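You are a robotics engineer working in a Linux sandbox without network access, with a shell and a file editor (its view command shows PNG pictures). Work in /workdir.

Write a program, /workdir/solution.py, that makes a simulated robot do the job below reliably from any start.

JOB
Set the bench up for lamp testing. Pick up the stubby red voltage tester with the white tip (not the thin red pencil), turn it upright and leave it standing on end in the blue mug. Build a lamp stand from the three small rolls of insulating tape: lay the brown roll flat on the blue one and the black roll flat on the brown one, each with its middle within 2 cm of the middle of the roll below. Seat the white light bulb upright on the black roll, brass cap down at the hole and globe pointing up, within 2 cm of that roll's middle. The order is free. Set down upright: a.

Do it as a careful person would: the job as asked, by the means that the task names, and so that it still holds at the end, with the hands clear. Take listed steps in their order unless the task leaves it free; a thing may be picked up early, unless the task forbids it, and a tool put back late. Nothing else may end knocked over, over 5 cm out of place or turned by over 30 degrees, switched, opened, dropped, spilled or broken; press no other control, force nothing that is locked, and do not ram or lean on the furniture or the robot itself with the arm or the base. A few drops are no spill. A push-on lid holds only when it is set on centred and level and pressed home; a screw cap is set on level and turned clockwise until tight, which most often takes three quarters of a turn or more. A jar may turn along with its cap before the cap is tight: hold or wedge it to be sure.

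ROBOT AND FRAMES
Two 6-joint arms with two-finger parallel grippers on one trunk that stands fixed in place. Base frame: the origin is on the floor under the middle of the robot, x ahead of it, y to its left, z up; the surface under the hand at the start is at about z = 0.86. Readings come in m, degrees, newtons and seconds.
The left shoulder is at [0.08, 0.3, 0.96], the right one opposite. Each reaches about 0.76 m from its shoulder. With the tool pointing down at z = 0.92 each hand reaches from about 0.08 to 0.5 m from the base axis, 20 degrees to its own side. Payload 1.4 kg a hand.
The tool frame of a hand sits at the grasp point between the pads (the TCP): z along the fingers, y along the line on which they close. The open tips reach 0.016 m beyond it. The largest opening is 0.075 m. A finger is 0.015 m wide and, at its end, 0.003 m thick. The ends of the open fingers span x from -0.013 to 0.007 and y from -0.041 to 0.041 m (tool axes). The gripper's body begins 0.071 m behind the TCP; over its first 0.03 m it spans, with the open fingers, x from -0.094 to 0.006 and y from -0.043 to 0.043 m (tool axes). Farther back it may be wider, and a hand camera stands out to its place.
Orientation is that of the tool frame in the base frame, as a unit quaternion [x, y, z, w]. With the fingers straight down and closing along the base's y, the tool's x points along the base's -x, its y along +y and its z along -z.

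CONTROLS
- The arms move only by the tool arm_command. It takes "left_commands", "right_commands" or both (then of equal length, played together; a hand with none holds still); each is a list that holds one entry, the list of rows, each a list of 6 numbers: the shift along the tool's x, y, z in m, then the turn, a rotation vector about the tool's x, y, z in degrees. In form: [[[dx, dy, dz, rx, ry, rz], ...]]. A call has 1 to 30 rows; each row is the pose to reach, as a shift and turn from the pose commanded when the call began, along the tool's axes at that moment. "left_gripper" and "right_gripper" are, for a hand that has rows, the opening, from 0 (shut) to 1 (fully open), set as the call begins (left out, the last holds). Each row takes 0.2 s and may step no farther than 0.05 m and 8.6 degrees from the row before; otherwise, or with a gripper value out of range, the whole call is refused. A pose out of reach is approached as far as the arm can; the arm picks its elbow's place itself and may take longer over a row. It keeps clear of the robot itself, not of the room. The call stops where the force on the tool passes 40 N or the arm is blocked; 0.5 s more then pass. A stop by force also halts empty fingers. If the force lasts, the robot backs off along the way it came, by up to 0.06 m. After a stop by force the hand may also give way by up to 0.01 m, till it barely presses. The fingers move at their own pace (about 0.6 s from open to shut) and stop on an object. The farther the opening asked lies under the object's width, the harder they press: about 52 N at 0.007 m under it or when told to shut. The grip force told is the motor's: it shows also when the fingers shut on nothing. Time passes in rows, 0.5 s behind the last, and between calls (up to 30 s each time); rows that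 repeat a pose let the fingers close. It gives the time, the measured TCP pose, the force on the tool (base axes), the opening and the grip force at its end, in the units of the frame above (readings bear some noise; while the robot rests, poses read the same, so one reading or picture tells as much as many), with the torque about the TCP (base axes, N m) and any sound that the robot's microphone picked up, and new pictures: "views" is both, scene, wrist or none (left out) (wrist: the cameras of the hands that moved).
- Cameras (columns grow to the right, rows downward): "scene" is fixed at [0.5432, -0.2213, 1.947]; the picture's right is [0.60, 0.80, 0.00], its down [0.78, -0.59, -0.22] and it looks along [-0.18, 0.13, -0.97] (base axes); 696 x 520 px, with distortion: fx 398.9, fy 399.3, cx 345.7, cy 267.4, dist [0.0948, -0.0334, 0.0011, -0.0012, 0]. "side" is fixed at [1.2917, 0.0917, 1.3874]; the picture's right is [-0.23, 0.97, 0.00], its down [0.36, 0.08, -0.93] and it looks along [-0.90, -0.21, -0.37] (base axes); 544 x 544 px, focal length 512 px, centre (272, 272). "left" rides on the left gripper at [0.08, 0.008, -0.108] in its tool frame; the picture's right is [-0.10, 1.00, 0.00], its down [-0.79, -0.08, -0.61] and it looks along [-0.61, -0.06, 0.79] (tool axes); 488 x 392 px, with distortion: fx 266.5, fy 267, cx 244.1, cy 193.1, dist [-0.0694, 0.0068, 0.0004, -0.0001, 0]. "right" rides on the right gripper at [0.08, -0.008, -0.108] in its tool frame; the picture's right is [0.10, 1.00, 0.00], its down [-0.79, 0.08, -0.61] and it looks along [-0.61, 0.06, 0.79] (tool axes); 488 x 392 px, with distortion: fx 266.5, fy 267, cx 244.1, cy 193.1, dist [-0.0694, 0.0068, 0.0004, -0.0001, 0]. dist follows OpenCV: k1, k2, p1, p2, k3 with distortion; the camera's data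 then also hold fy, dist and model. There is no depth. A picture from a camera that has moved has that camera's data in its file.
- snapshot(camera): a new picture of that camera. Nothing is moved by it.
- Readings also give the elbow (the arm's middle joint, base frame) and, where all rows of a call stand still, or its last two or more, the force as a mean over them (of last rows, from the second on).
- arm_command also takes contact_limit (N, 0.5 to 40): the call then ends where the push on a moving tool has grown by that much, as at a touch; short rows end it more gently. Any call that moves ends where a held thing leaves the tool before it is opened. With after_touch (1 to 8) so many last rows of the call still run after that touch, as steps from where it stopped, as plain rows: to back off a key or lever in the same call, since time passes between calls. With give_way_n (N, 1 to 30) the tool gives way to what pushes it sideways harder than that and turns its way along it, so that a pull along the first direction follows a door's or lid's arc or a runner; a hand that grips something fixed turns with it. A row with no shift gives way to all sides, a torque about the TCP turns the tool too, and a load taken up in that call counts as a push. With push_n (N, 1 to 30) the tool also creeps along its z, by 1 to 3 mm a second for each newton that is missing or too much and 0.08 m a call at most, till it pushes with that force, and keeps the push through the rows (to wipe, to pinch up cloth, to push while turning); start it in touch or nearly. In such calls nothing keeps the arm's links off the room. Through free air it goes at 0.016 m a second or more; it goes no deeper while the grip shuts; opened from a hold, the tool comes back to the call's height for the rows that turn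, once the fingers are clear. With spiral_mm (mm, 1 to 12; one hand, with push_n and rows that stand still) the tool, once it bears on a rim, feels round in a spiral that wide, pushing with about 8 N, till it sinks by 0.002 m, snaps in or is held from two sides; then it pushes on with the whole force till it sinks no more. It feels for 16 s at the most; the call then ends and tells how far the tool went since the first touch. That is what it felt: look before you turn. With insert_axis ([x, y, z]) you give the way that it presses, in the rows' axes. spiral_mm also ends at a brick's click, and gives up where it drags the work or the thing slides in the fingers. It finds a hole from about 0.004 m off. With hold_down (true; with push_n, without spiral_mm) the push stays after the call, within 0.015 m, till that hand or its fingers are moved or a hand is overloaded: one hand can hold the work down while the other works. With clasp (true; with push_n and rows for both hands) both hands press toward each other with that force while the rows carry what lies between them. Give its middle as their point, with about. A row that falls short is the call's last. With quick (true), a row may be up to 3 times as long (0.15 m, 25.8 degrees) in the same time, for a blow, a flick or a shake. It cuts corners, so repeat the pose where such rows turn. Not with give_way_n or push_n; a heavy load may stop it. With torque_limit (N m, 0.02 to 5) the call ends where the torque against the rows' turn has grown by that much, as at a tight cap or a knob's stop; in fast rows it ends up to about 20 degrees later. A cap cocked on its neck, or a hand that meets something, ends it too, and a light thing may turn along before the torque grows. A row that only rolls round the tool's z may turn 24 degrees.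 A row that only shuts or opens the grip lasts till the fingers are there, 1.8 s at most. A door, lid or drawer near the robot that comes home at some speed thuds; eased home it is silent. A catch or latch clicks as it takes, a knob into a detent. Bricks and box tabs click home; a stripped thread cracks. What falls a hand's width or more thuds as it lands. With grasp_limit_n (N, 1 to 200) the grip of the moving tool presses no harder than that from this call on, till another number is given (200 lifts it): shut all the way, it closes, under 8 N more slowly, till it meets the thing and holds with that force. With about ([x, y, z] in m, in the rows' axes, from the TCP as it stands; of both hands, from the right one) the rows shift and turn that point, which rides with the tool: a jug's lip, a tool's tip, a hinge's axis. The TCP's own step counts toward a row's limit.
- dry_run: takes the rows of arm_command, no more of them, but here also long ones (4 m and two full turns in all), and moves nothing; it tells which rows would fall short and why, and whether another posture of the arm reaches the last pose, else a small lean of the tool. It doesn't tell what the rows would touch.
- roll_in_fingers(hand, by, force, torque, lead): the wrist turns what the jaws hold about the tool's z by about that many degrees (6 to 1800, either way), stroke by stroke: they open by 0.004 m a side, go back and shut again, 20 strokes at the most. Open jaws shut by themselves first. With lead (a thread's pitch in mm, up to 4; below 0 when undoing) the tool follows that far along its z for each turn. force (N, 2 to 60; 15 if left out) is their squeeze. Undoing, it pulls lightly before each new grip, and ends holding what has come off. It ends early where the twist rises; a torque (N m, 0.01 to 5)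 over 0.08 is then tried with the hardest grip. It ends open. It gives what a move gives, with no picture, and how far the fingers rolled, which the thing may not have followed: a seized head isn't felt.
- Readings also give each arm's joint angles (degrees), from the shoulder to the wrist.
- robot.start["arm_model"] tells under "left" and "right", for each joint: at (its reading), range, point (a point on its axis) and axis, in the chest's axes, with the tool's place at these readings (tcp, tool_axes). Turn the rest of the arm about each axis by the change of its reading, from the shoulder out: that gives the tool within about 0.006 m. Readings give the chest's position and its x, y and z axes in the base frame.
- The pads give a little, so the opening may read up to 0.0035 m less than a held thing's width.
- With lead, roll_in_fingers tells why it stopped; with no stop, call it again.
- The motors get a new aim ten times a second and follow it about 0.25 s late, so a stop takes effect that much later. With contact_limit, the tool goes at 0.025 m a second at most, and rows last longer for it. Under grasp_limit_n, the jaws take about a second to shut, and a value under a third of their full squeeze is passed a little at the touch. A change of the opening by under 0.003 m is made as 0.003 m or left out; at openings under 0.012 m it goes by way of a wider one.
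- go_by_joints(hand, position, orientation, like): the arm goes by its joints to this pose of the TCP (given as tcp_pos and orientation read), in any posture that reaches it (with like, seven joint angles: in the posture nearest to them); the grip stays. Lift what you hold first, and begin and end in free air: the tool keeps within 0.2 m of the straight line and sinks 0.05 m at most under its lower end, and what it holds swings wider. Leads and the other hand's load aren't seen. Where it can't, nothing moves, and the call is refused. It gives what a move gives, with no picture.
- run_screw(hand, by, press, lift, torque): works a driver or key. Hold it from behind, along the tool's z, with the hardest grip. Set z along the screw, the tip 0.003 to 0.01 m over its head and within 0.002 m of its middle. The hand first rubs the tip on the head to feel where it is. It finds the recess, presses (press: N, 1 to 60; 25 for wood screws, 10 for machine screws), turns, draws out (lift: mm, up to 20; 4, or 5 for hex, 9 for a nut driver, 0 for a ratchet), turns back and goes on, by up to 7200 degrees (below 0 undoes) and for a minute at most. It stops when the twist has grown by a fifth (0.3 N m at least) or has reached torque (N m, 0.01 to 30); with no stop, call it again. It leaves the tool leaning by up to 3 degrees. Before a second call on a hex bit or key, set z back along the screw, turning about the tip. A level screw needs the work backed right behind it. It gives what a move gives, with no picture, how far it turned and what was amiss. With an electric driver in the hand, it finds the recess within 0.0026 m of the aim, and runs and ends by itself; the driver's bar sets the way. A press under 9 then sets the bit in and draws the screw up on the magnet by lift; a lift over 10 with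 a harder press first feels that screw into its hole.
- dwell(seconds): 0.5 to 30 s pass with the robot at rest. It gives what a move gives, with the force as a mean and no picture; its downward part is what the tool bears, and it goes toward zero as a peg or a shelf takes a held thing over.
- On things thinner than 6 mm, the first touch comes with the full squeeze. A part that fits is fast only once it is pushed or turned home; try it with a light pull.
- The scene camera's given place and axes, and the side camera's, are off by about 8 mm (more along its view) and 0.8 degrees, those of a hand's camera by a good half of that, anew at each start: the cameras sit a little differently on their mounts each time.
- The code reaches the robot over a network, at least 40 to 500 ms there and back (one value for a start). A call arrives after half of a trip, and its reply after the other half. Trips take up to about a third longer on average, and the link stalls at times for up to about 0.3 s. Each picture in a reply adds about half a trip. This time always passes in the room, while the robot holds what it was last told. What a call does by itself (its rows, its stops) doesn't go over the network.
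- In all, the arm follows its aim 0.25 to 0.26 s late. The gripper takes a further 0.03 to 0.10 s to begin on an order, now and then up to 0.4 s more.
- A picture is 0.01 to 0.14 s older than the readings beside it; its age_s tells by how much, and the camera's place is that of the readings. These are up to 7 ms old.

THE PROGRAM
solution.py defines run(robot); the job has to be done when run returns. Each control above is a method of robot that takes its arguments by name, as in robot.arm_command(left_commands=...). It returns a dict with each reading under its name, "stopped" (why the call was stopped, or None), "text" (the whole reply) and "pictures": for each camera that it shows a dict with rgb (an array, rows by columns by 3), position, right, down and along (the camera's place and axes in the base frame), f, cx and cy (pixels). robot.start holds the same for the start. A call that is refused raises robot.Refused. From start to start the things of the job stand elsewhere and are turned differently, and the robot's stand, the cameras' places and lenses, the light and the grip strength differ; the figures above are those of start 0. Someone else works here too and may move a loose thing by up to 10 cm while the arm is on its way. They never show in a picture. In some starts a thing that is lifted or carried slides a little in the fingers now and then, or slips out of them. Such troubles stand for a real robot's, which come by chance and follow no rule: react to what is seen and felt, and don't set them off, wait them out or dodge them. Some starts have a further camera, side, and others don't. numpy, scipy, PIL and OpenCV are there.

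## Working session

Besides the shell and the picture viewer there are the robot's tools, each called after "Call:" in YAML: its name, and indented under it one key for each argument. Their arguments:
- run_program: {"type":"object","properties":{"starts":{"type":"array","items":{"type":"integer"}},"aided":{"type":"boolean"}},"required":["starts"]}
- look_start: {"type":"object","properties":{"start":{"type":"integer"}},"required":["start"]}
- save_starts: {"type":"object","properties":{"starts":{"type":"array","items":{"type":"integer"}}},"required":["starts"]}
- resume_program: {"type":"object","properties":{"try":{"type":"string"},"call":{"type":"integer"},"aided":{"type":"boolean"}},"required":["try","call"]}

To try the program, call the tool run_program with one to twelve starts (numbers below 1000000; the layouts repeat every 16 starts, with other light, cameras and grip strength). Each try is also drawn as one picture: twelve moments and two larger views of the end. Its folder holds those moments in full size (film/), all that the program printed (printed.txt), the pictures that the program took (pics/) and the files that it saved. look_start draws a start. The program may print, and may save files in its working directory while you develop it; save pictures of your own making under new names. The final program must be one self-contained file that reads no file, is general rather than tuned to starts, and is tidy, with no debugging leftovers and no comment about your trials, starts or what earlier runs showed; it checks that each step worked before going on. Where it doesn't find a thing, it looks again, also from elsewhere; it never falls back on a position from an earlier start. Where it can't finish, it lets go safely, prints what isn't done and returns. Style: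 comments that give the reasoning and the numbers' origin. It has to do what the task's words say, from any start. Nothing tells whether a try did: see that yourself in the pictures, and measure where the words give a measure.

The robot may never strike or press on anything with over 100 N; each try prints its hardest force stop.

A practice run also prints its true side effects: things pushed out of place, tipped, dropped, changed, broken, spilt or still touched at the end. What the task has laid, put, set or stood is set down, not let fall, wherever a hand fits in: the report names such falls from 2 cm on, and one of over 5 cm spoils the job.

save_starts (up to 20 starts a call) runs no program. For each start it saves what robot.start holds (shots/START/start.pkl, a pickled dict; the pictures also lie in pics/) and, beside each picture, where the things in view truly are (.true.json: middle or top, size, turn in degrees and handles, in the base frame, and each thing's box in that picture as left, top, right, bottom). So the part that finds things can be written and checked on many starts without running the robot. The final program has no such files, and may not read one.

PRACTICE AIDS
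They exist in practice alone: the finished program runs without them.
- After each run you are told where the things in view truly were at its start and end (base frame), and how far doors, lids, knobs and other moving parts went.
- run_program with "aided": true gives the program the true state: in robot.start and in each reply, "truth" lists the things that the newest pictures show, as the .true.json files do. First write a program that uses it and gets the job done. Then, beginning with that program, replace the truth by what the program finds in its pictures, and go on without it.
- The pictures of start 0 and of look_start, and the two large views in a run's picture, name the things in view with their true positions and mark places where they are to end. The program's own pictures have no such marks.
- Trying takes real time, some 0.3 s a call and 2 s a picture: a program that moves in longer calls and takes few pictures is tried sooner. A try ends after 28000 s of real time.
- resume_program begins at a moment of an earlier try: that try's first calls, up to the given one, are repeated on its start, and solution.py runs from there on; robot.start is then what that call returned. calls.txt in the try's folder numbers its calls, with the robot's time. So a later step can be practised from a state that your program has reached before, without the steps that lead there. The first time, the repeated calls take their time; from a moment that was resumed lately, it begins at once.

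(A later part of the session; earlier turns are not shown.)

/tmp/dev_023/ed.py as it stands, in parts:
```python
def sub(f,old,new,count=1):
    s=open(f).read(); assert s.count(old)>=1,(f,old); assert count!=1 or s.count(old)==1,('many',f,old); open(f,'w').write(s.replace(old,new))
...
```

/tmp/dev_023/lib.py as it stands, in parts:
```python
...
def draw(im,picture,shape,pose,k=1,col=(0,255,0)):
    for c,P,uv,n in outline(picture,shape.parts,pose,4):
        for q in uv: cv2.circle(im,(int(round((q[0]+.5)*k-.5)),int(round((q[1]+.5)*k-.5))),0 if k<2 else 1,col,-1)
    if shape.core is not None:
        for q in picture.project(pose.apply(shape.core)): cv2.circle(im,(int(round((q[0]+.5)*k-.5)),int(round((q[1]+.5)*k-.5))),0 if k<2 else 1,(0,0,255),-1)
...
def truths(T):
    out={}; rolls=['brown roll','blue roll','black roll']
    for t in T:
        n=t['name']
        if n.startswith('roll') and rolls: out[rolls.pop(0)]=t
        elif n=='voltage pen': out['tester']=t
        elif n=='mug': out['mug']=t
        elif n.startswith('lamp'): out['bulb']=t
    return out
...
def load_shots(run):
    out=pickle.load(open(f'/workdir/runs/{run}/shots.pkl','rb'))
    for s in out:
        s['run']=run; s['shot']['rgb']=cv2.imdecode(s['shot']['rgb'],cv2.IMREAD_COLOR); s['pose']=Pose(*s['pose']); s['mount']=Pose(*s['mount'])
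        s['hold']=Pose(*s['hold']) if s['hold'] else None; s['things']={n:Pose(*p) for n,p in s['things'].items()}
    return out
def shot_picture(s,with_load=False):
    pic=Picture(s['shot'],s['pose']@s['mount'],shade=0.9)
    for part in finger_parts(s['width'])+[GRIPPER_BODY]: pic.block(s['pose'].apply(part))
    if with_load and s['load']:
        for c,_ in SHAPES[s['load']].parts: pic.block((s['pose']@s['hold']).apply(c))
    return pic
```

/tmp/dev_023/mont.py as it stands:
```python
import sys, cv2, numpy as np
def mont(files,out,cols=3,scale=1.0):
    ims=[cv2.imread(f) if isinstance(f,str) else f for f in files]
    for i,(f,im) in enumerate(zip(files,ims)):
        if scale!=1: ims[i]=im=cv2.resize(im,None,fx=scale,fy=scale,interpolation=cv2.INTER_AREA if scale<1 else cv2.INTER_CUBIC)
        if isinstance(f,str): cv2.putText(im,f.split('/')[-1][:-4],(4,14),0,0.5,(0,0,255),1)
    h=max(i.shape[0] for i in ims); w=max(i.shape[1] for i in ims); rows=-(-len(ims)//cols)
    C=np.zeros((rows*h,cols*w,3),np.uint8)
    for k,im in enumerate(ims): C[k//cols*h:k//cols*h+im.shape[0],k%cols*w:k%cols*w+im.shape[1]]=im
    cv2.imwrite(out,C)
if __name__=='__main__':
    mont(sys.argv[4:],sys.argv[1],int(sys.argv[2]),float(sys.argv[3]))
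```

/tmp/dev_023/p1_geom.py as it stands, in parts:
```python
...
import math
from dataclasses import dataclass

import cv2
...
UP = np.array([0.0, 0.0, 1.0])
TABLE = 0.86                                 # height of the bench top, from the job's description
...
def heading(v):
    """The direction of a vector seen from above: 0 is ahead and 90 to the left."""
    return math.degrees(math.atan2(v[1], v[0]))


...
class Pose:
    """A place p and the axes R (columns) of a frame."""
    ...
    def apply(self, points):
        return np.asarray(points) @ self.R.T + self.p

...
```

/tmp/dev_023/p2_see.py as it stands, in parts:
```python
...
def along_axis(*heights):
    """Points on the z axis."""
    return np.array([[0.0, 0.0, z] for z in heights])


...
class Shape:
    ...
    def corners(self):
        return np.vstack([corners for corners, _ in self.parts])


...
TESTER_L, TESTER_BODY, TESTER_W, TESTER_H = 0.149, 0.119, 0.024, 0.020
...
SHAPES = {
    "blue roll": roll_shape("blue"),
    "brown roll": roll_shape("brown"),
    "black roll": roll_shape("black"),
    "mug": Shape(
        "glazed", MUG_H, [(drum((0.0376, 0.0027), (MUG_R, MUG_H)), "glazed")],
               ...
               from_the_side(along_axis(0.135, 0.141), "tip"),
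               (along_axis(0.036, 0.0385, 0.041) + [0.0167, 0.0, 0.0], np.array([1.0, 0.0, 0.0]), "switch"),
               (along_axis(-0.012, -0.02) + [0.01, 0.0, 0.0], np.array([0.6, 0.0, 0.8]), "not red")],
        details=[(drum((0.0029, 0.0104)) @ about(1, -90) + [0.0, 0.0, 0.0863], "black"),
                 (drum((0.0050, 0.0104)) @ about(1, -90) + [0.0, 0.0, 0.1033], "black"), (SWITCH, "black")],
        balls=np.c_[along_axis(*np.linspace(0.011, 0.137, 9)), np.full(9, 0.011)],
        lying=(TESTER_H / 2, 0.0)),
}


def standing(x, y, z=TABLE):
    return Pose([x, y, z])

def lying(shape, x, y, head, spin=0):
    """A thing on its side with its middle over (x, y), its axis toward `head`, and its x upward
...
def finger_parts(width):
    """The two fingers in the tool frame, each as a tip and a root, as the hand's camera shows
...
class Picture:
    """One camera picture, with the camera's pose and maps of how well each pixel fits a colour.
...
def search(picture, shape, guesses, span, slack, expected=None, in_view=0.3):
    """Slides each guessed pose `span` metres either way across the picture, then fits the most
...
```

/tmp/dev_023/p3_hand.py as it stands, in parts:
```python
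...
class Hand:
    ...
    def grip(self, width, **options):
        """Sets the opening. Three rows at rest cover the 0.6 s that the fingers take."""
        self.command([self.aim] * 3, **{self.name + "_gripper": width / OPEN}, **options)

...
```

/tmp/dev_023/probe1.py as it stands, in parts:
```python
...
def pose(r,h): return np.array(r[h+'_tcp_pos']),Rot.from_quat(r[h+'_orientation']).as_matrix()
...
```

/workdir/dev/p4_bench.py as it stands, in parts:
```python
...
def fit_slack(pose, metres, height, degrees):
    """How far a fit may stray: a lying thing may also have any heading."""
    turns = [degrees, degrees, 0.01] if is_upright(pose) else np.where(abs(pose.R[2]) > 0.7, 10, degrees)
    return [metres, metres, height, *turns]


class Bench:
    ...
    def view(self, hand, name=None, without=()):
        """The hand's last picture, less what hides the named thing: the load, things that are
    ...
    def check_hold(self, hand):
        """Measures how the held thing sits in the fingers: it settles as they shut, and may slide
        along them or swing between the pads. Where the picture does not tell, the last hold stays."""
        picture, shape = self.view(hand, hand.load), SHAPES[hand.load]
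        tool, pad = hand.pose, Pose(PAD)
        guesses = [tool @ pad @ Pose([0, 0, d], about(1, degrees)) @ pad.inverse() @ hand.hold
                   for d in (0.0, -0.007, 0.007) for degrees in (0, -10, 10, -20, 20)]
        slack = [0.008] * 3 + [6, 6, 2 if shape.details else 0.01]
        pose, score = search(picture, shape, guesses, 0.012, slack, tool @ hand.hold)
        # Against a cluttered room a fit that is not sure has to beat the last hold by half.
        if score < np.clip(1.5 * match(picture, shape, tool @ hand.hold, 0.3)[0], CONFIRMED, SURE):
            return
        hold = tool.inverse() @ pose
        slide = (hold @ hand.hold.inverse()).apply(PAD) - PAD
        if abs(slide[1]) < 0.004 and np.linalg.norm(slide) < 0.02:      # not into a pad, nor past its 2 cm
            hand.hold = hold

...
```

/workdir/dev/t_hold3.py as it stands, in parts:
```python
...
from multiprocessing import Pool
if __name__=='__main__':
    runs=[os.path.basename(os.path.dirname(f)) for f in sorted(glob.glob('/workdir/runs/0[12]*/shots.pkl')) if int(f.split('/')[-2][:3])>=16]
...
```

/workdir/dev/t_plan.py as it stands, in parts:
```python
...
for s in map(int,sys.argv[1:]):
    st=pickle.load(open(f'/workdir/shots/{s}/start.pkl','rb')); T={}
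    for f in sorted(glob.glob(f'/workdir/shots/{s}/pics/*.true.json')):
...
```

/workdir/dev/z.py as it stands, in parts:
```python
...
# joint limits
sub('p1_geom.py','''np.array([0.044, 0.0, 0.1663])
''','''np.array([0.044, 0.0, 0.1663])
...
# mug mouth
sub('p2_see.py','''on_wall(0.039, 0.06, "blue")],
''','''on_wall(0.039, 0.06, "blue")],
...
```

```bash
cd /workdir; sed -n '/^\[4[3-9] /p;/^\[5[0-9] /p;/^\[6[0-4] /p;/^\[9[0-9] /p;/^\[10[0-7] /p;/^\[14[0-7] /p' runs/023_start233/log.txt | cut -c1-200; grep -a "voltage\|hold tester" runs/023_start252/log.txt | cut -c1-120 | head -12
```

```text
[43 168] look tester moved 0.3 at [614.9 151.9 870. ] rel [71.8 23.5 58.3] shift [ 2.1 -0.1 -7.1] twist [-0.8  3.8 -0.7] scores  tes:0.71 blu:0.00 bla:0.00 mug:0.60
[44 170]   grip 0.06578341604962995 -> 66.0 N 0.1 F [-0.2, -1.1, 1.1]
[45 172]   settle calls 1 miss [-0.1 -0.5  0.1] rot [-0.2  0.1  0.1] lag [0. 0. 0.] F [2.8, -0.7, 1.7]
[46 173] look tester moved 0.7 at [614.9 151.  870. ] rel [78.2 27.3 40.6] shift [ 2.4  1.8 -6.9] twist [-0.8  3.8 -0.7] scores  tes:0.73 blu:0.00 bla:0.00 mug:0.55
[51 180]   settle calls 5 miss [-1.5 -1.2 -1.8] rot [-0.7  1.   0.1] lag [ 0.   0.  -9.2] F [4.0, -2.4, 6.3]
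[52 182] look tester moved 0.5 at [615.1 151.6 870. ] rel [91.3 23.8 31.1] shift [ 2.8  0.4 -5.4] twist [ 0.3  6.1 -0.8] scores  tes:0.64 blu:0.00 bla:0.00 mug:0.20
[57 189]   settle calls 5 miss [-0.7 -0.6 -4. ] rot [-0.9  1.6  0.2] lag [  0.   0. -18.] F [3.5, -4.8, 10.7]
[58 190] look tester moved 1.8 at [616.4 152.8 870. ] rel [95.5 25.8 31.1] shift [ 0.6 -1.8 -7.7] twist [ 0.2  6.2 -0.6] scores  tes:0.63 blu:0.00 bla:0.00 mug:0.31
[63 197]   settle calls 5 miss [ 2.   1.  -2.3] rot [0.  0.8 0.5] lag [  5.4   7.3 -18. ] F [-5.5, -1.7, 6.6]
[64 198] look tester moved 0.8 at [616.8 153.4 870. ] rel [95.9 24.9 30.4] shift [ 0.1 -2.9 -6.2] twist [ 0.2  6.1 -0.6] scores  tes:0.60 blu:0.00 bla:0.00 mug:0.30
[90 274] look tester moved 0.6 at [616.6 150.7 870. ] rel [-123.4    0.1   67.7] shift [ 1.5 -1.4 -6.6] twist [ 1.2  5.2 -0.6] scores  tes:0.56 blu:0.00 bro:0.00 bla:0.00 mug:0.74 bul:0.00
[91 276]   grip 0.040000000000000015 -> 40.3 N 0.0 F [-0.1, 0.4, 0.2]
[94 280]   settle calls 3 miss [-0.1  0.6 -1.8] rot [ 0.2  0.  -0.3] lag [ 0.1 -0.1  0. ] F [-2.1, 1.5, -1.3]
[95 282] look tester moved 0.0 at [616.6 150.7 870. ] rel [-112.9    0.1   51.5] shift [ 1.3 -1.7 -6.6] twist [ 1.2  5.2 -0.6] scores  tes:0.42
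[100 290]   settle calls 5 miss [ 2.   0.7 -3.1] rot [ 0.6 -0.1  0.2] lag [  2.1   1.5 -13.9] F [5.7, -2.9, 9.0]
[101 291] look tester moved 1.2 at [618.2 150.5 870. ] rel [-107.1   -1.6   43.2] shift [-2.8 -3.6 -0.5] twist [ 1.2  5.2 -0.7] scores  tes:0.46 blu:0.00 bro:0.00 bla:0.00 mug:0.70 bul:0.00
[106 299]   settle calls 5 miss [ 4.9  1.9 -8.1] rot [ 2.2 -3.3  1.3] lag [ 18.    9.5 -18. ] F [3.9, -4.5, 10.2]
[107 300] look tester moved 0.5 at [618.3 149.6 870. ] rel [-107.1    0.6   35.7] shift [-2.9 -3.9  0.4] twist [ 1.6  5.1 -1.1] scores  tes:0.46 blu:0.00 bro:0.00 bla:0.00 mug:0.75 bul:0.00
[140 387]   grip 0.04000000000000001 -> 40.3 N 0.2 F [-3.2, 2.9, 0.0]
[143 391]   settle calls 3 miss [-1.  -1.7  1.3] rot [-0.1 -0.  -0.3] lag [-0.3  0.4  0. ] F [4.7, -4.1, -0.3]
[144 392] look tester moved 0.8 at [615.5 150.5 870. ] rel [85.7  0.1 66.6] shift [ 4.1 -1.5 -8.7] twist [ 0.4  4.1 -0.7] scores  tes:0.70 blu:0.00 bla:0.00 mug:0.00
[145 394]   settle calls 1 miss [ 0.1  0.3 -0.2] rot [ 0.4  0.2 -0. ] lag [-0.3  0.4  0. ] F [3.6, -4.3, 2.2]
[146 395] look tester moved 0.2 at [615.5 150.6 870. ] rel [92.5 -0.1 51.1] shift [ 4.  -1.7 -7.5] twist [ 0.2  3.5 -0.6] scores  tes:0.57 blu:0.00 bro:0.00 bla:0.00 mug:0.00
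[147 397]   grip 0.0 -> 23.5 N 45.6 F [-5.4, 3.5, 0.4]
[0 0]       TRUTH voltage [0.475, 0.277, 0.87] yaw -30.0 tilt 0 [0.86, 0.88]
[18 43]       TRUTH voltage [0.474, 0.277, 0.895] yaw -30.0 tilt 3 [0.882, 0.909]
[19 44] hold tester True pad in thing [  1.8   0.  104.3] lean 90.3 side 0.3 w 23.2
[21 48]       TRUTH voltage [0.466, 0.236, 1.012] yaw -15.0 tilt 56 [0.943, 1.08]
[22 48] hold tester True pad in thing [ 10.2   0.5 113.7] lean 54.3 side 0.9 w 23.2
[23 52]       TRUTH voltage [0.504, 0.105, 1.051] yaw -32.0 tilt 81 [0.975, 1.126]
[25 54] hold tester False pad in thing [ 10.2   0.5 113.7] lean 54.3 side 0.9 w 23.2
[28 59]       TRUTH voltage [0.504, 0.105, 0.954] yaw -33.0 tilt 81 [0.878, 1.029]
[30 62]       TRUTH voltage [0.506, 0.104, 0.947] yaw -34.0 tilt 81 [0.871, 1.022]
[31 63]       TRUTH voltage [0.514, 0.101, 0.943] yaw -37.0 tilt 83 [0.867, 1.019]
[33 66]       TRUTH voltage [0.483, 0.115, 0.938] yaw 145.0 tilt 118 [0.867, 1.009]
```

```bash
cd /workdir/dev; cat > /tmp/t.py <<'E'
import sys; sys.path.insert(0,'/workdir/dev')
from lib import *
S=[s for s in load_shots('023_start233') if s['tag']=='look']
ims=[]
for i,s in enumerate(S):
    if s['n'] in (46,52,76,95,101,125):
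        pic=shot_picture(s); im=np.ascontiguousarray(np.asarray(s['shot']['rgb'])[:,:,::-1]).copy()
        draw(im,pic,SHAPES['tester'],s['things']['tester'])
        tips=s['pose'].apply(np.vstack(finger_parts(s['width'])))
        print(s['n'],'lowest tip mm',1000*(tips[:,2].min()-TABLE),'tcp',1000*s['pose'].p)
        ims.append(im)
cv2.imwrite('/workdir/v/a.png',np.vstack([np.hstack(ims[:3]),np.hstack(ims[3:])]))
E
python /tmp/t.py
```

```text
46 lowest tip mm 14.10216578982537 tcp [541.1 101.  893.8]
52 lowest tip mm 1.0548574292652546 tcp [538.   89.7 879.7]
76 lowest tip mm 2.4437121629208303 tcp [536.8  90.8 881.7]
95 lowest tip mm 12.107558361560521 tcp [520.8  74.7 890.7]
101 lowest tip mm 5.819807576174729 tcp [526.9  81.3 884.5]
125 lowest tip mm 5.624646658588861 tcp [527.8  83.1 884.3]
```

View /workdir/v/a.png

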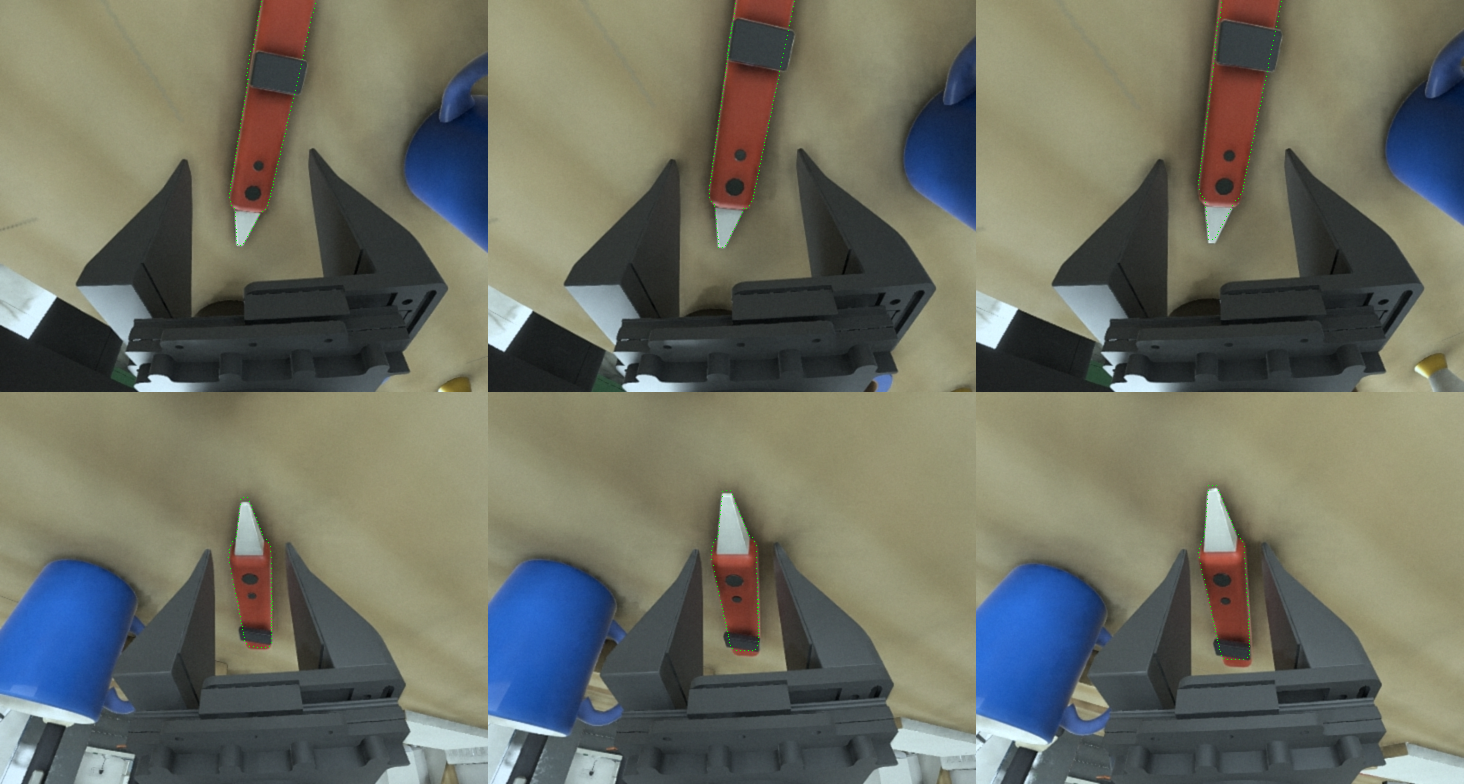

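```bash
cd /workdir; cat > /tmp/t.py <<'E'
import re,glob,numpy as np
rows=[]
for f in sorted(glob.glob('/workdir/runs/0[12]*/log.txt')):
    run=f.split('/')[-2]
    if int(run[:3])<16: continue
    L=open(f,errors='ignore').read().split('\n'); name=None; held=False
    for i,l in enumerate(L):
        m=re.search(r'===== (\w+)',l)
        if m: name=m[1]; held=False
        if 'grip 0.0 ->' in l: held=True
        m=re.search(r'settle calls (\d+) miss \[(.*?)\] rot \[(.*?)\] lag \[(.*?)\] F \[(.*?)\]',l)
        if m and not held:
            miss=[float(x) for x in m[2].split()]; lag=[float(x) for x in m[4].split()]; F=[float(x) for x in m[5].split(',')]
            nxt=' '.join(x[x.index(']')+1:].strip()[:14] for x in L[i+1:i+5] if 'TRUTH' not in x)
            rows.append((run,name,l[:10],int(m[1]),miss,lag,F,nxt))
z=np.array([r[5][2] for r in rows]); print(len(z),np.histogram(z,[-19,-15,-12,-9,-7,-5,-3,-1,1,3,5,9,19]))
for r in rows:
    if r[5][2]<-5: print(*r)
E
python /tmp/t.py; grep -ah TROUBLE runs/01[6-9]*/log.txt runs/02*/log.txt | sed 's/.*TROUBLE//' | sort | uniq -c | sort -rn
```

```text
1094 (array([  8,   1,   1,   6,  16,  32,  46, 953,  11,   7,  10,   3]), array([-19, -15, -12,  -9,  -7,  -5,  -3,  -1,   1,   3,   5,   9,  19]))
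016_start83 bulb [139 232]  5 [0.2, 0.3, -0.5] [0.3, 1.9, -5.3] [-3.3, 0.8, 0.6] look bulb move grip 0.0 -> 56
017_start114 tester [75 132]   5 [-1.9, -0.4, 1.8] [-0.8, -1.4, -7.3] [5.7, 1.5, 1.0] look tester mo grip 0.0 -> 23
017_start130 tester [19 53]    3 [-1.0, -0.3, 1.5] [0.0, -0.0, -6.1] [1.1, 1.1, 0.7] look tester mo grip 0.0 -> 23
017_start130 bulb [136 253]  2 [-0.3, -0.8, 3.3] [0.0, 0.0, -8.3] [0.8, 0.4, 1.4] look bulb move settle calls 1 look bulb move settle calls 1
017_start130 bulb [138 255]  1 [-0.4, 0.8, 3.7] [0.0, 0.0, -8.3] [0.3, 0.2, 2.4] look bulb move settle calls 1 look bulb move settle calls 1
017_start130 bulb [140 258]  1 [-0.1, 0.2, 4.2] [0.0, 0.0, -8.3] [-2.8, -0.6, 0.2] look bulb move settle calls 1 look bulb move settle calls 3
017_start130 bulb [142 260]  1 [0.9, 1.2, 4.9] [0.0, 0.0, -8.3] [-7.4, -0.2, 0.3] look bulb move settle calls 3 look bulb move settle calls 2
017_start130 bulb [146 265]  3 [-0.8, 0.7, -0.9] [0.0, 0.0, -5.9] [0.3, -0.1, 1.5] look bulb move settle calls 2 look bulb move
017_start92 bulb [110 172]  3 [-0.8, 0.2, 0.4] [-0.0, -0.1, -5.5] [-0.2, -0.5, 2.1] look bulb move grip 0.0 -> 57
018_start146 bulb [124 241]  4 [-0.8, -0.4, 0.5] [0.0, 1.0, -6.1] [-3.5, 1.2, 0.7] look bulb move settle calls 5 look bulb move
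020_start1702 bulb [233 405]  3 [1.1, -0.4, -0.7] [-0.0, -0.9, -5.8] [0.7, 0.8, 1.8] look bulb move grip 0.0 -> 57
021_start1702 tester [17 46]    3 [0.3, -0.1, 1.6] [0.0, 0.0, -5.6] [0.0, 0.5, 1.4] look tester mo grip 0.0 -> 23 hold tester Fa
021_start203 bulb [138 272]  3 [-0.2, 0.3, -0.7] [0.0, 0.0, -5.5] [-1.6, 1.0, 1.5] look bulb move grip 0.0 -> 57
021_start206 bulb [120 210]  3 [0.9, -0.4, 0.7] [0.0, 0.0, -5.2] [1.0, 0.1, 1.7] look bulb move grip 0.0 -> 56
021_start210 tester [18 61]    3 [-0.7, 0.0, 1.1] [-0.1, -0.2, -6.0] [-2.1, -0.5, 0.2] look tester mo grip 0.0 -> 23
022_start204 bulb [166 321]  3 [-0.0, 0.6, -1.1] [0.0, 0.0, -6.0] [0.2, -0.7, 2.7] look bulb move grip 0.0 -> 56
023_start227 bulb [140 244]  3 [0.2, 0.6, 0.7] [-0.1, -0.3, -5.9] [-1.3, 0.7, 1.0] look bulb move grip 0.0 -> 57
023_start232 tester [43 123]   3 [-0.8, 0.1, 1.1] [-1.1, -0.6, -8.1] [9.5, -0.1, 1.7] look tester mo grip 0.0 -> 19
023_start233 tester [51 180]   5 [-1.5, -1.2, -1.8] [0.0, 0.0, -9.2] [4.0, -2.4, 6.3] look tester mo settle calls 5 look tester mo settle calls 5
023_start233 tester [57 189]   5 [-0.7, -0.6, -4.0] [0.0, 0.0, -18.0] [3.5, -4.8, 10.7] look tester mo settle calls 5 look tester mo settle calls 5
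023_start233 tester [63 197]   5 [2.0, 1.0, -2.3] [5.4, 7.3, -18.0] [-5.5, -1.7, 6.6] look tester mo settle calls 5 look tester mo settle calls 5
023_start233 tester [69 206]   5 [1.8, 1.5, -3.5] [10.8, 14.5, -18.0] [-8.7, -1.7, 7.2] look tester mo settle calls 5 look tester mo TROUBLE the fi
023_start233 tester [75 214]   5 [1.8, 1.6, -5.4] [14.0, 18.0, -18.0] [-10.1, -2.2, 8.6] look tester mo TROUBLE the fi grip 0.075 ->  travel left [ 
023_start233 tester [100 290]  5 [2.0, 0.7, -3.1] [2.1, 1.5, -13.9] [5.7, -2.9, 9.0] look tester mo settle calls 5 look tester mo settle calls 5
023_start233 tester [106 299]  5 [4.9, 1.9, -8.1] [18.0, 9.5, -18.0] [3.9, -4.5, 10.2] look tester mo settle calls 5 look tester mo settle calls 5
023_start233 tester [112 307]  5 [4.6, 0.6, -8.8] [18.0, 14.4, -18.0] [-2.3, -3.7, 8.9] look tester mo settle calls 5 look tester mo settle calls 5
023_start233 tester [118 315]  5 [5.1, 0.8, -8.7] [18.0, 18.0, -18.0] [-2.3, -3.7, 8.2] look tester mo settle calls 5 look tester mo TROUBLE the fi
023_start233 tester [124 323]  5 [5.3, 1.2, -8.6] [18.0, 18.0, -18.0] [-9.8, -0.9, 5.5] look tester mo TROUBLE the fi grip 0.075 ->  travel left [ 
023_start236 bulb [118 214]  4 [0.7, 0.9, -1.2] [0.0, -1.5, -5.5] [-8.5, 0.7, -1.5] look bulb move settle calls 2 look bulb move
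023_start236 bulb [121 218]  2 [0.4, -0.0, 1.2] [-0.0, 0.5, -5.5] [-9.1, -0.6, -0.8] look bulb move grip 0.0 -> 56
023_start237 bulb [154 278]  3 [-0.2, 0.4, -0.5] [0.0, 0.0, -5.6] [-0.8, -0.6, 1.9] look bulb move grip 0.0 -> 56
023_start238 bulb [112 224]  3 [-0.2, -0.1, -1.8] [0.0, 0.0, -5.2] [-1.4, -0.7, 1.5] look bulb move grip 0.0 -> 56
     18  the tester has moved
      5  the tester slipped out of the fingers
      4  the brown roll slipped out of the fingers
      4  the brown roll has moved
      4  the black roll slipped out of the fingers
      3  the fingers do not get round the tester
      3  the bulb slipped out of the fingers
      3  the black roll has moved
      2  the tester cannot be set down as it is held
      2  the mug is not found, or keeps moving
      1  the fingers shut to 4 mm, which is not the tester
      1  the bulb has moved
      1  the brown roll is off its place
```

```bash
cd /workdir/dev; cat > /tmp/t.py <<'E'
import sys; sys.path.insert(0,'/workdir/dev')
from lib import *
for s in load_shots('023_start233'):
    if s['tag']=='look' and s['name']=='tester':
        t=s['things']['tester']; print(s['n'],1000*t.p,'rise deg %.1f'%math.degrees(math.asin(t.R[2,2])),'roll %.1f'%heading(t.R[2]))
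n=0;tot=0
for f in sorted(glob.glob('/workdir/runs/0[12]*/shots.pkl')):
    run=f.split('/')[-2]
    if int(run[:3])<16: continue
    for s in pickle.load(open(f,'rb')):
        if s['tag']=='look':
            t=Pose(*s['things'][s['name']]); tot+=1
            rise=math.degrees(math.asin(np.clip(t.R[2,2],-1,1)))
            if min(abs(rise),abs(rise-90),abs(rise-6.6))>0.01: print(run,s['n'],s['name'],1000*t.p,'rise %.1f'%rise,'roll %.1f'%heading(t.R[2]))
print(tot)
E
python /tmp/t.py
```

```text
8 [577.3 136.1 870. ] rise deg 0.0 roll 0.0
12 [577.3 136.1 870. ] rise deg 0.0 roll 0.0
19 [628.6  95.  870. ] rise deg 0.0 roll 0.0
23 [628.7  95.4 870. ] rise deg 0.0 roll 0.0
25 [628.7  95.1 870. ] rise deg 0.0 roll 0.0
28 [628.3  94.2 870. ] rise deg 0.0 roll 0.0
40 [615.1 151.2 870. ] rise deg 0.0 roll 180.0
43 [614.9 151.9 870. ] rise deg 0.0 roll 180.0
46 [614.9 151.  870. ] rise deg 0.0 roll 180.0
52 [615.1 151.6 870. ] rise deg 0.0 roll 180.0
58 [616.4 152.8 870. ] rise deg 0.0 roll 180.0
64 [616.8 153.4 870. ] rise deg 0.0 roll 180.0
70 [617.2 153.2 870. ] rise deg 0.0 roll 180.0
76 [617.2 153.4 870. ] rise deg 0.0 roll 180.0
85 [615.2 151.7 870. ] rise deg 0.0 roll 180.0
88 [616.4 151.3 870. ] rise deg 0.0 roll -180.0
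90 [616.6 150.7 870. ] rise deg 0.0 roll 180.0
95 [616.6 150.7 870. ] rise deg 0.0 roll 180.0
101 [618.2 150.5 870. ] rise deg 0.0 roll -180.0
107 [618.3 149.6 870. ] rise deg 0.0 roll -180.0
113 [618.3 149.9 870. ] rise deg 0.0 roll 180.0
119 [618.5 149.7 870. ] rise deg 0.0 roll 180.0
125 [618.3 149.7 870. ] rise deg 0.0 roll 180.0
134 [615.1 150.3 870. ] rise deg 0.0 roll 180.0
137 [615.3 149.6 870. ] rise deg 0.0 roll -180.0
139 [615.3 149.5 870. ] rise deg 0.0 roll -180.0
144 [615.5 150.5 870. ] rise deg 0.0 roll -180.0
146 [615.5 150.6 870. ] rise deg 0.0 roll -180.0
020_start1702 139 brown roll [444.5 -99.2 878.4] rise 83.3 roll 115.5
1883
```

```bash
cd /workdir/dev; cat > t_spin.py <<'E'
from lib import *
import dataclasses
class R: pass
T=SHAPES['tester']
NEW=dataclasses.replace(T,marks=list(T.marks)+[(along_axis(0.036, 0.0385, 0.041) - [0.01, 0.0, 0.0], np.array([-1.0, 0.0, 0.0]), "red")])
def spins(pic,c,shape):
    out=[]
    for spin in (0,90,180,270):
        g=[lying(shape,c[0]+dx,c[1]+dy,h,spin) for h in range(0,360,12) for dx in (-0.02,0.02) for dy in (-0.02,0.02)]
        p,s=search(pic,shape,g,0.021,fit_slack(g[0],0.02,0.001,0.1),in_view=0.8); out.append(s)
    return np.array(out)
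def load(f):
    d=json.load(open(f+'.json')); d['rgb']=cv2.imread(f+'.png')[:,:,::-1]; return d
if __name__=='__main__':
    np.set_printoptions(precision=2)
    for s in list(range(0,16)):
        st=pickle.load(open(f'/workdir/shots/{s}/start.pkl','rb'))
        t=[t for t in json.load(open(glob.glob(f'/workdir/shots/{s}/pics/*scene.true.json')[0]))['things'] if t['name']=='voltage pen']
        if not t: continue
        pic=Picture(st['pictures']['scene']); print(s,spins(pic,t[0]['centre'],T),spins(pic,t[0]['centre'],NEW))
E
OMP_NUM_THREADS=1 python t_spin.py; ls ../runs/023_start233/pics | grep scene.png | head -12;  ls ../runs/023_start232/pics | grep scene.png | head -22; cat ../runs/023_start232/pics/000_scene.json | head -30
```

```text
0 [0.75 0.67 0.7  0.68] [0.75 0.67 0.39 0.68]
1 [0.77 0.65 0.82 0.64] [0.77 0.65 0.28 0.64]
2 [0.72 0.53 0.64 0.55] [0.72 0.53 0.23 0.55]
3 [0.78 0.7  0.75 0.77] [0.78 0.7  0.32 0.75]
4 [0.81 0.71 0.79 0.69] [0.81 0.71 0.43 0.69]
5 [0.8  0.72 0.8  0.68] [0.8  0.72 0.28 0.68]
6 [0.79 0.72 0.82 0.69] [0.79 0.72 0.3  0.69]
7 [0.8  0.68 0.84 0.68] [0.8  0.68 0.3  0.68]
8 [0.24 0.19 0.24 0.18] [0.24 0.19 0.14 0.18]
9 [0.84 0.7  0.88 0.73] [0.84 0.7  0.32 0.73]
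10 [0.65 0.52 0.62 0.55] [0.65 0.52 0.39 0.55]
11 [0.78 0.58 0.78 0.59] [0.78 0.58 0.28 0.59]
12 [0. 0. 0. 0.] [0. 0. 0. 0.]
13 [0.85 0.73 0.83 0.77] [0.85 0.73 0.48 0.77]
14 [0.78 0.67 0.73 0.65] [0.78 0.67 0.26 0.65]
15 [0.8  0.74 0.8  0.72] [0.8  0.74 0.29 0.72]
000_scene.png
007_scene.png
010_scene.png
020_scene.png
024_scene.png
047_scene.png
051_scene.png
099_scene.png
103_scene.png
154_scene.png
158_scene.png
176_scene.png
000_scene.png
007_scene.png
011_scene.png
029_scene.png
037_scene.png
041_scene.png
060_scene.png
081_scene.png
103_scene.png
111_scene.png
132_scene.png
137_scene.png
153_scene.png
160_scene.png
171_scene.png
175_scene.png
196_scene.png
203_scene.png
215_scene.png
218_scene.png
234_scene.png
249_scene.png
{"position": [0.6796, -0.0688, 1.8897], "right": [0.108, 0.9941, 0.0], "down": [0.963, -0.1047, -0.2483], "along": [-0.2468, 0.0268, -0.9687], "f": 645.4, "cx": 345.7, "cy": 267.4, "fy": 645.9, "dist": [0.0948, -0.0334, 0.0011, -0.0012, 0], "model": "radial", "age_s": 0.073}
```

```bash
cd /workdir/dev; diff -rq /tmp/dev_023 /workdir/dev | head; cat > /tmp/t.py <<'E'
import sys; sys.path.insert(0,'/workdir/dev')
from t_spin import *
np.set_printoptions(precision=2)
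for run,n,c in (('023_start232','037',(0.667,0.143)),('023_start232','153',(0.511,0.066)),('023_start232','196',(0.511,0.066)),('023_start233','047',(0.561,0.111)),('023_start233','099',(0.561,0.111)),('023_start233','154',(0.561,0.111))):
    pic=Picture(load(f'/workdir/runs/{run}/pics/{n}_scene')); print(run,n,spins(pic,c,T),spins(pic,c,NEW))
E
OMP_NUM_THREADS=1 python /tmp/t.py; grep -n "corners())\[:, 2\].min()" p[0-9]_*.py
```

```text
Only in /workdir/dev: t_hold3.py
Only in /workdir/dev: t_spin.py
023_start232 037 [0.24 0.86 0.65 0.88] [0.24 0.86 0.64 0.88]
023_start232 153 [0.   0.22 0.18 0.26] [0.   0.22 0.18 0.26]
023_start232 196 [0.   0.21 0.15 0.21] [0.   0.21 0.14 0.21]
023_start233 047 [0.78 0.64 0.8  0.66] [0.78 0.64 0.32 0.66]
023_start233 099 [0.78 0.65 0.8  0.67] [0.78 0.65 0.29 0.67]
023_start233 154 [0.79 0.65 0.8  0.64] [0.79 0.65 0.29 0.64]
p3_hand.py:119:            pivot[2] = (pose @ self.hold).apply(SHAPES[self.load].corners())[:, 2].min()
p5_plan.py:129:        floor, pivot = pose.apply(shape.corners())[:, 2].min(), pose.apply(grip.height * UP)
```

```bash
cd /workdir/dev; python - <<'E'
from ed import *
sub('p1_geom.py','from dataclasses import dataclass\n','from dataclasses import dataclass, replace\n')
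sub('p2_see.py','''np.array([1.0, 0.0, 0.0]), "switch"),
''','''np.array([1.0, 0.0, 0.0]), "switch"),
               (along_axis(0.036, 0.0385, 0.041) - [0.01, 0.0, 0.0], np.array([-1.0, 0.0, 0.0]), "red"),
''')
sub('p2_see.py','''        lying=(TESTER_H / 2, 0.0)),
}
''','''        lying=(TESTER_H / 2, 0.0)),
}
# From below the tester's tip looks black, and a pale floor can pass for it: in the fingers it is left out.
HELD = {name: replace(shape, parts=[part for part in shape.parts if part[1] != "tip"],
                      marks=[mark for mark in shape.marks if mark[2] != "tip"]) for name, shape in SHAPES.items()}
''')
sub('p4_bench.py','picture, shape = self.view(hand, hand.load), SHAPES[hand.load]','picture, shape = self.view(hand, hand.load), HELD[hand.load]')
sub('p5_plan.py','''        floor, pivot = pose.apply(shape.corners())[:, 2].min(), pose.apply(grip.height * UP)
''','''        floor, pivot = max(TABLE, pose.apply(shape.corners())[:, 2].min()), pose.apply(grip.height * UP)
''')
E
sh build.sh; OMP_NUM_THREADS=1 python t_hold3.py | cut -c1-190; grep -n "sunk" p6_job.py
```

```text
1888 ../solution.py
0 full 89 accepted 64 median score 0.64 rms change [1.6 0.6 1.3 1.3]
0 body 89 accepted 64 median score 0.64 rms change [1.5 0.7 2.2 1.4]
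1 full 153 accepted 20 median score 0.37 rms change [1.  0.8 1.7 3. ]
1 body 153 accepted 38 median score 0.43 rms change [1.3 0.2 0.8 2.6]
016_start91 48 1 full [  2.2  -0.  105.4  90. ] [  1.5   0.1 105.1  81.6] 0.52 0.23 | body [  2.2  -0.  105.4  90. ] 0.24 0.02
017_start93 19 0 full [  6.2   0.  102.7 109.8] [ 11.3  -1.  104.7 114.4] 0.61 0.53 | body [  6.2   0.  102.7 109.8] 0.58 0.53
017_start93 22 1 full [ 11.3  -1.  104.7 114.4] [ 12.7  -1.5 104.9 116.1] 0.66 0.62 | body [ 13.3  -1.6 104.9 116.5] 0.69 0.53
018_start112 22 1 full [  5.4  -0.  102.4 109.6] [  6.1   0.2 104.  105.9] 0.60 0.44 | body [  5.4  -0.  102.4 109.6] 0.59 0.44
021_start203 27 1 full [  3.2  -0.1 100.   49.1] [ 2.4 -0.3 97.1 48.1] 0.75 0.72 | body [  5.   -0.  101.8  49.8] 0.33 0.38
021_start203 30 2 full [ 2.4 -0.3 97.1 48.1] [ 2.4 -0.3 97.1 48.1] 0.44 0.48 | body [  5.   -0.  101.8  49.8] 0.32 0.09
022_start204 31 1 full [  5.    0.   97.5 136.1] [  5.5   0.3  98.5 132.1] 0.66 0.33 | body [  5.5   0.3  98.5 132.1] 0.66 0.33
022_start209 36 1 full [  8.1   1.4 102.  131.3] [  6.9   0.6 106.  130.2] 0.71 0.70 | body [  6.9   0.6 106.  130.2] 0.71 0.70
023_start232 91 2 full [ -0.4   2.1 101.5  68.3] [-1.6 -7.4 85.4 67.4] 0.44 0.15 | body [ -0.2   0.9 101.5  67.3] 0.49 0.49
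023_start233 149 0 full [ -1.3  -0.  104.7  65.2] [ -1.3  -0.  104.7  65.2] 0.30 0.21 | body [ -7.    1.2 121.4  61.5] 0.70 0.19
023_start233 152 1 full [ -1.3  -0.  104.7  65.2] [-10.1  -1.6 112.8  69.7] 0.35 0.07 | body [ -6.5   1.2 122.1  59.2] 0.63 0.58
023_start233 157 2 full [-10.1  -1.6 112.8  69.7] [-10.1  -1.6 112.8  69.7] 0.16 0.07 | body [ -6.5   1.2 122.1  59.2] 0.40 0.40
023_start252 22 1 full [  1.8   0.1 104.3  90.3] [ 10.3   0.5 113.7  54.4] 0.63 0.29 | body [ 16.4  -0.2 112.2  60.6] 0.65 0.21
023_start252 25 2 full [ 10.3   0.5 113.7  54.4] [ 10.3   0.5 113.7  54.4] 0.26 0.25 | body [ 16.5  -0.5 113.5  58. ] 0.64 0.63
281:        sunk = origin.apply(corners)[:, 2].min() - (taken_at @ hand.hold).apply(corners)[:, 2].min()
282:        tool = self.planner.placing(hand, name, hand.hold, origin, least_slack=2)[1] or taken_at.shifted(sunk * UP)
```

```bash
cd /workdir; ls; cat dev/build.sh; wc -l dev/p*.py solution.py
```

```text
dev
pics
runs
shots
solution.py
start0
v
cd /workdir/dev
if [ "$1" = final ]; then cat p[0-9]_*.py > ../solution.py; else cat p[0-9]_*.py debug.py > ../solution.py; fi
python -c "import ast;ast.parse(open('../solution.py').read())" && wc -l ../solution.py
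   179 dev/p1_geom.py
   444 dev/p2_see.py
   206 dev/p3_hand.py
   305 dev/p4_bench.py
   298 dev/p5_plan.py
   367 dev/p6_job.py
    41 dev/probe1.py
    28 dev/probe2.py
    18 dev/probe3.py
    28 dev/probe4.py
  1888 solution.py
  3802 total
```

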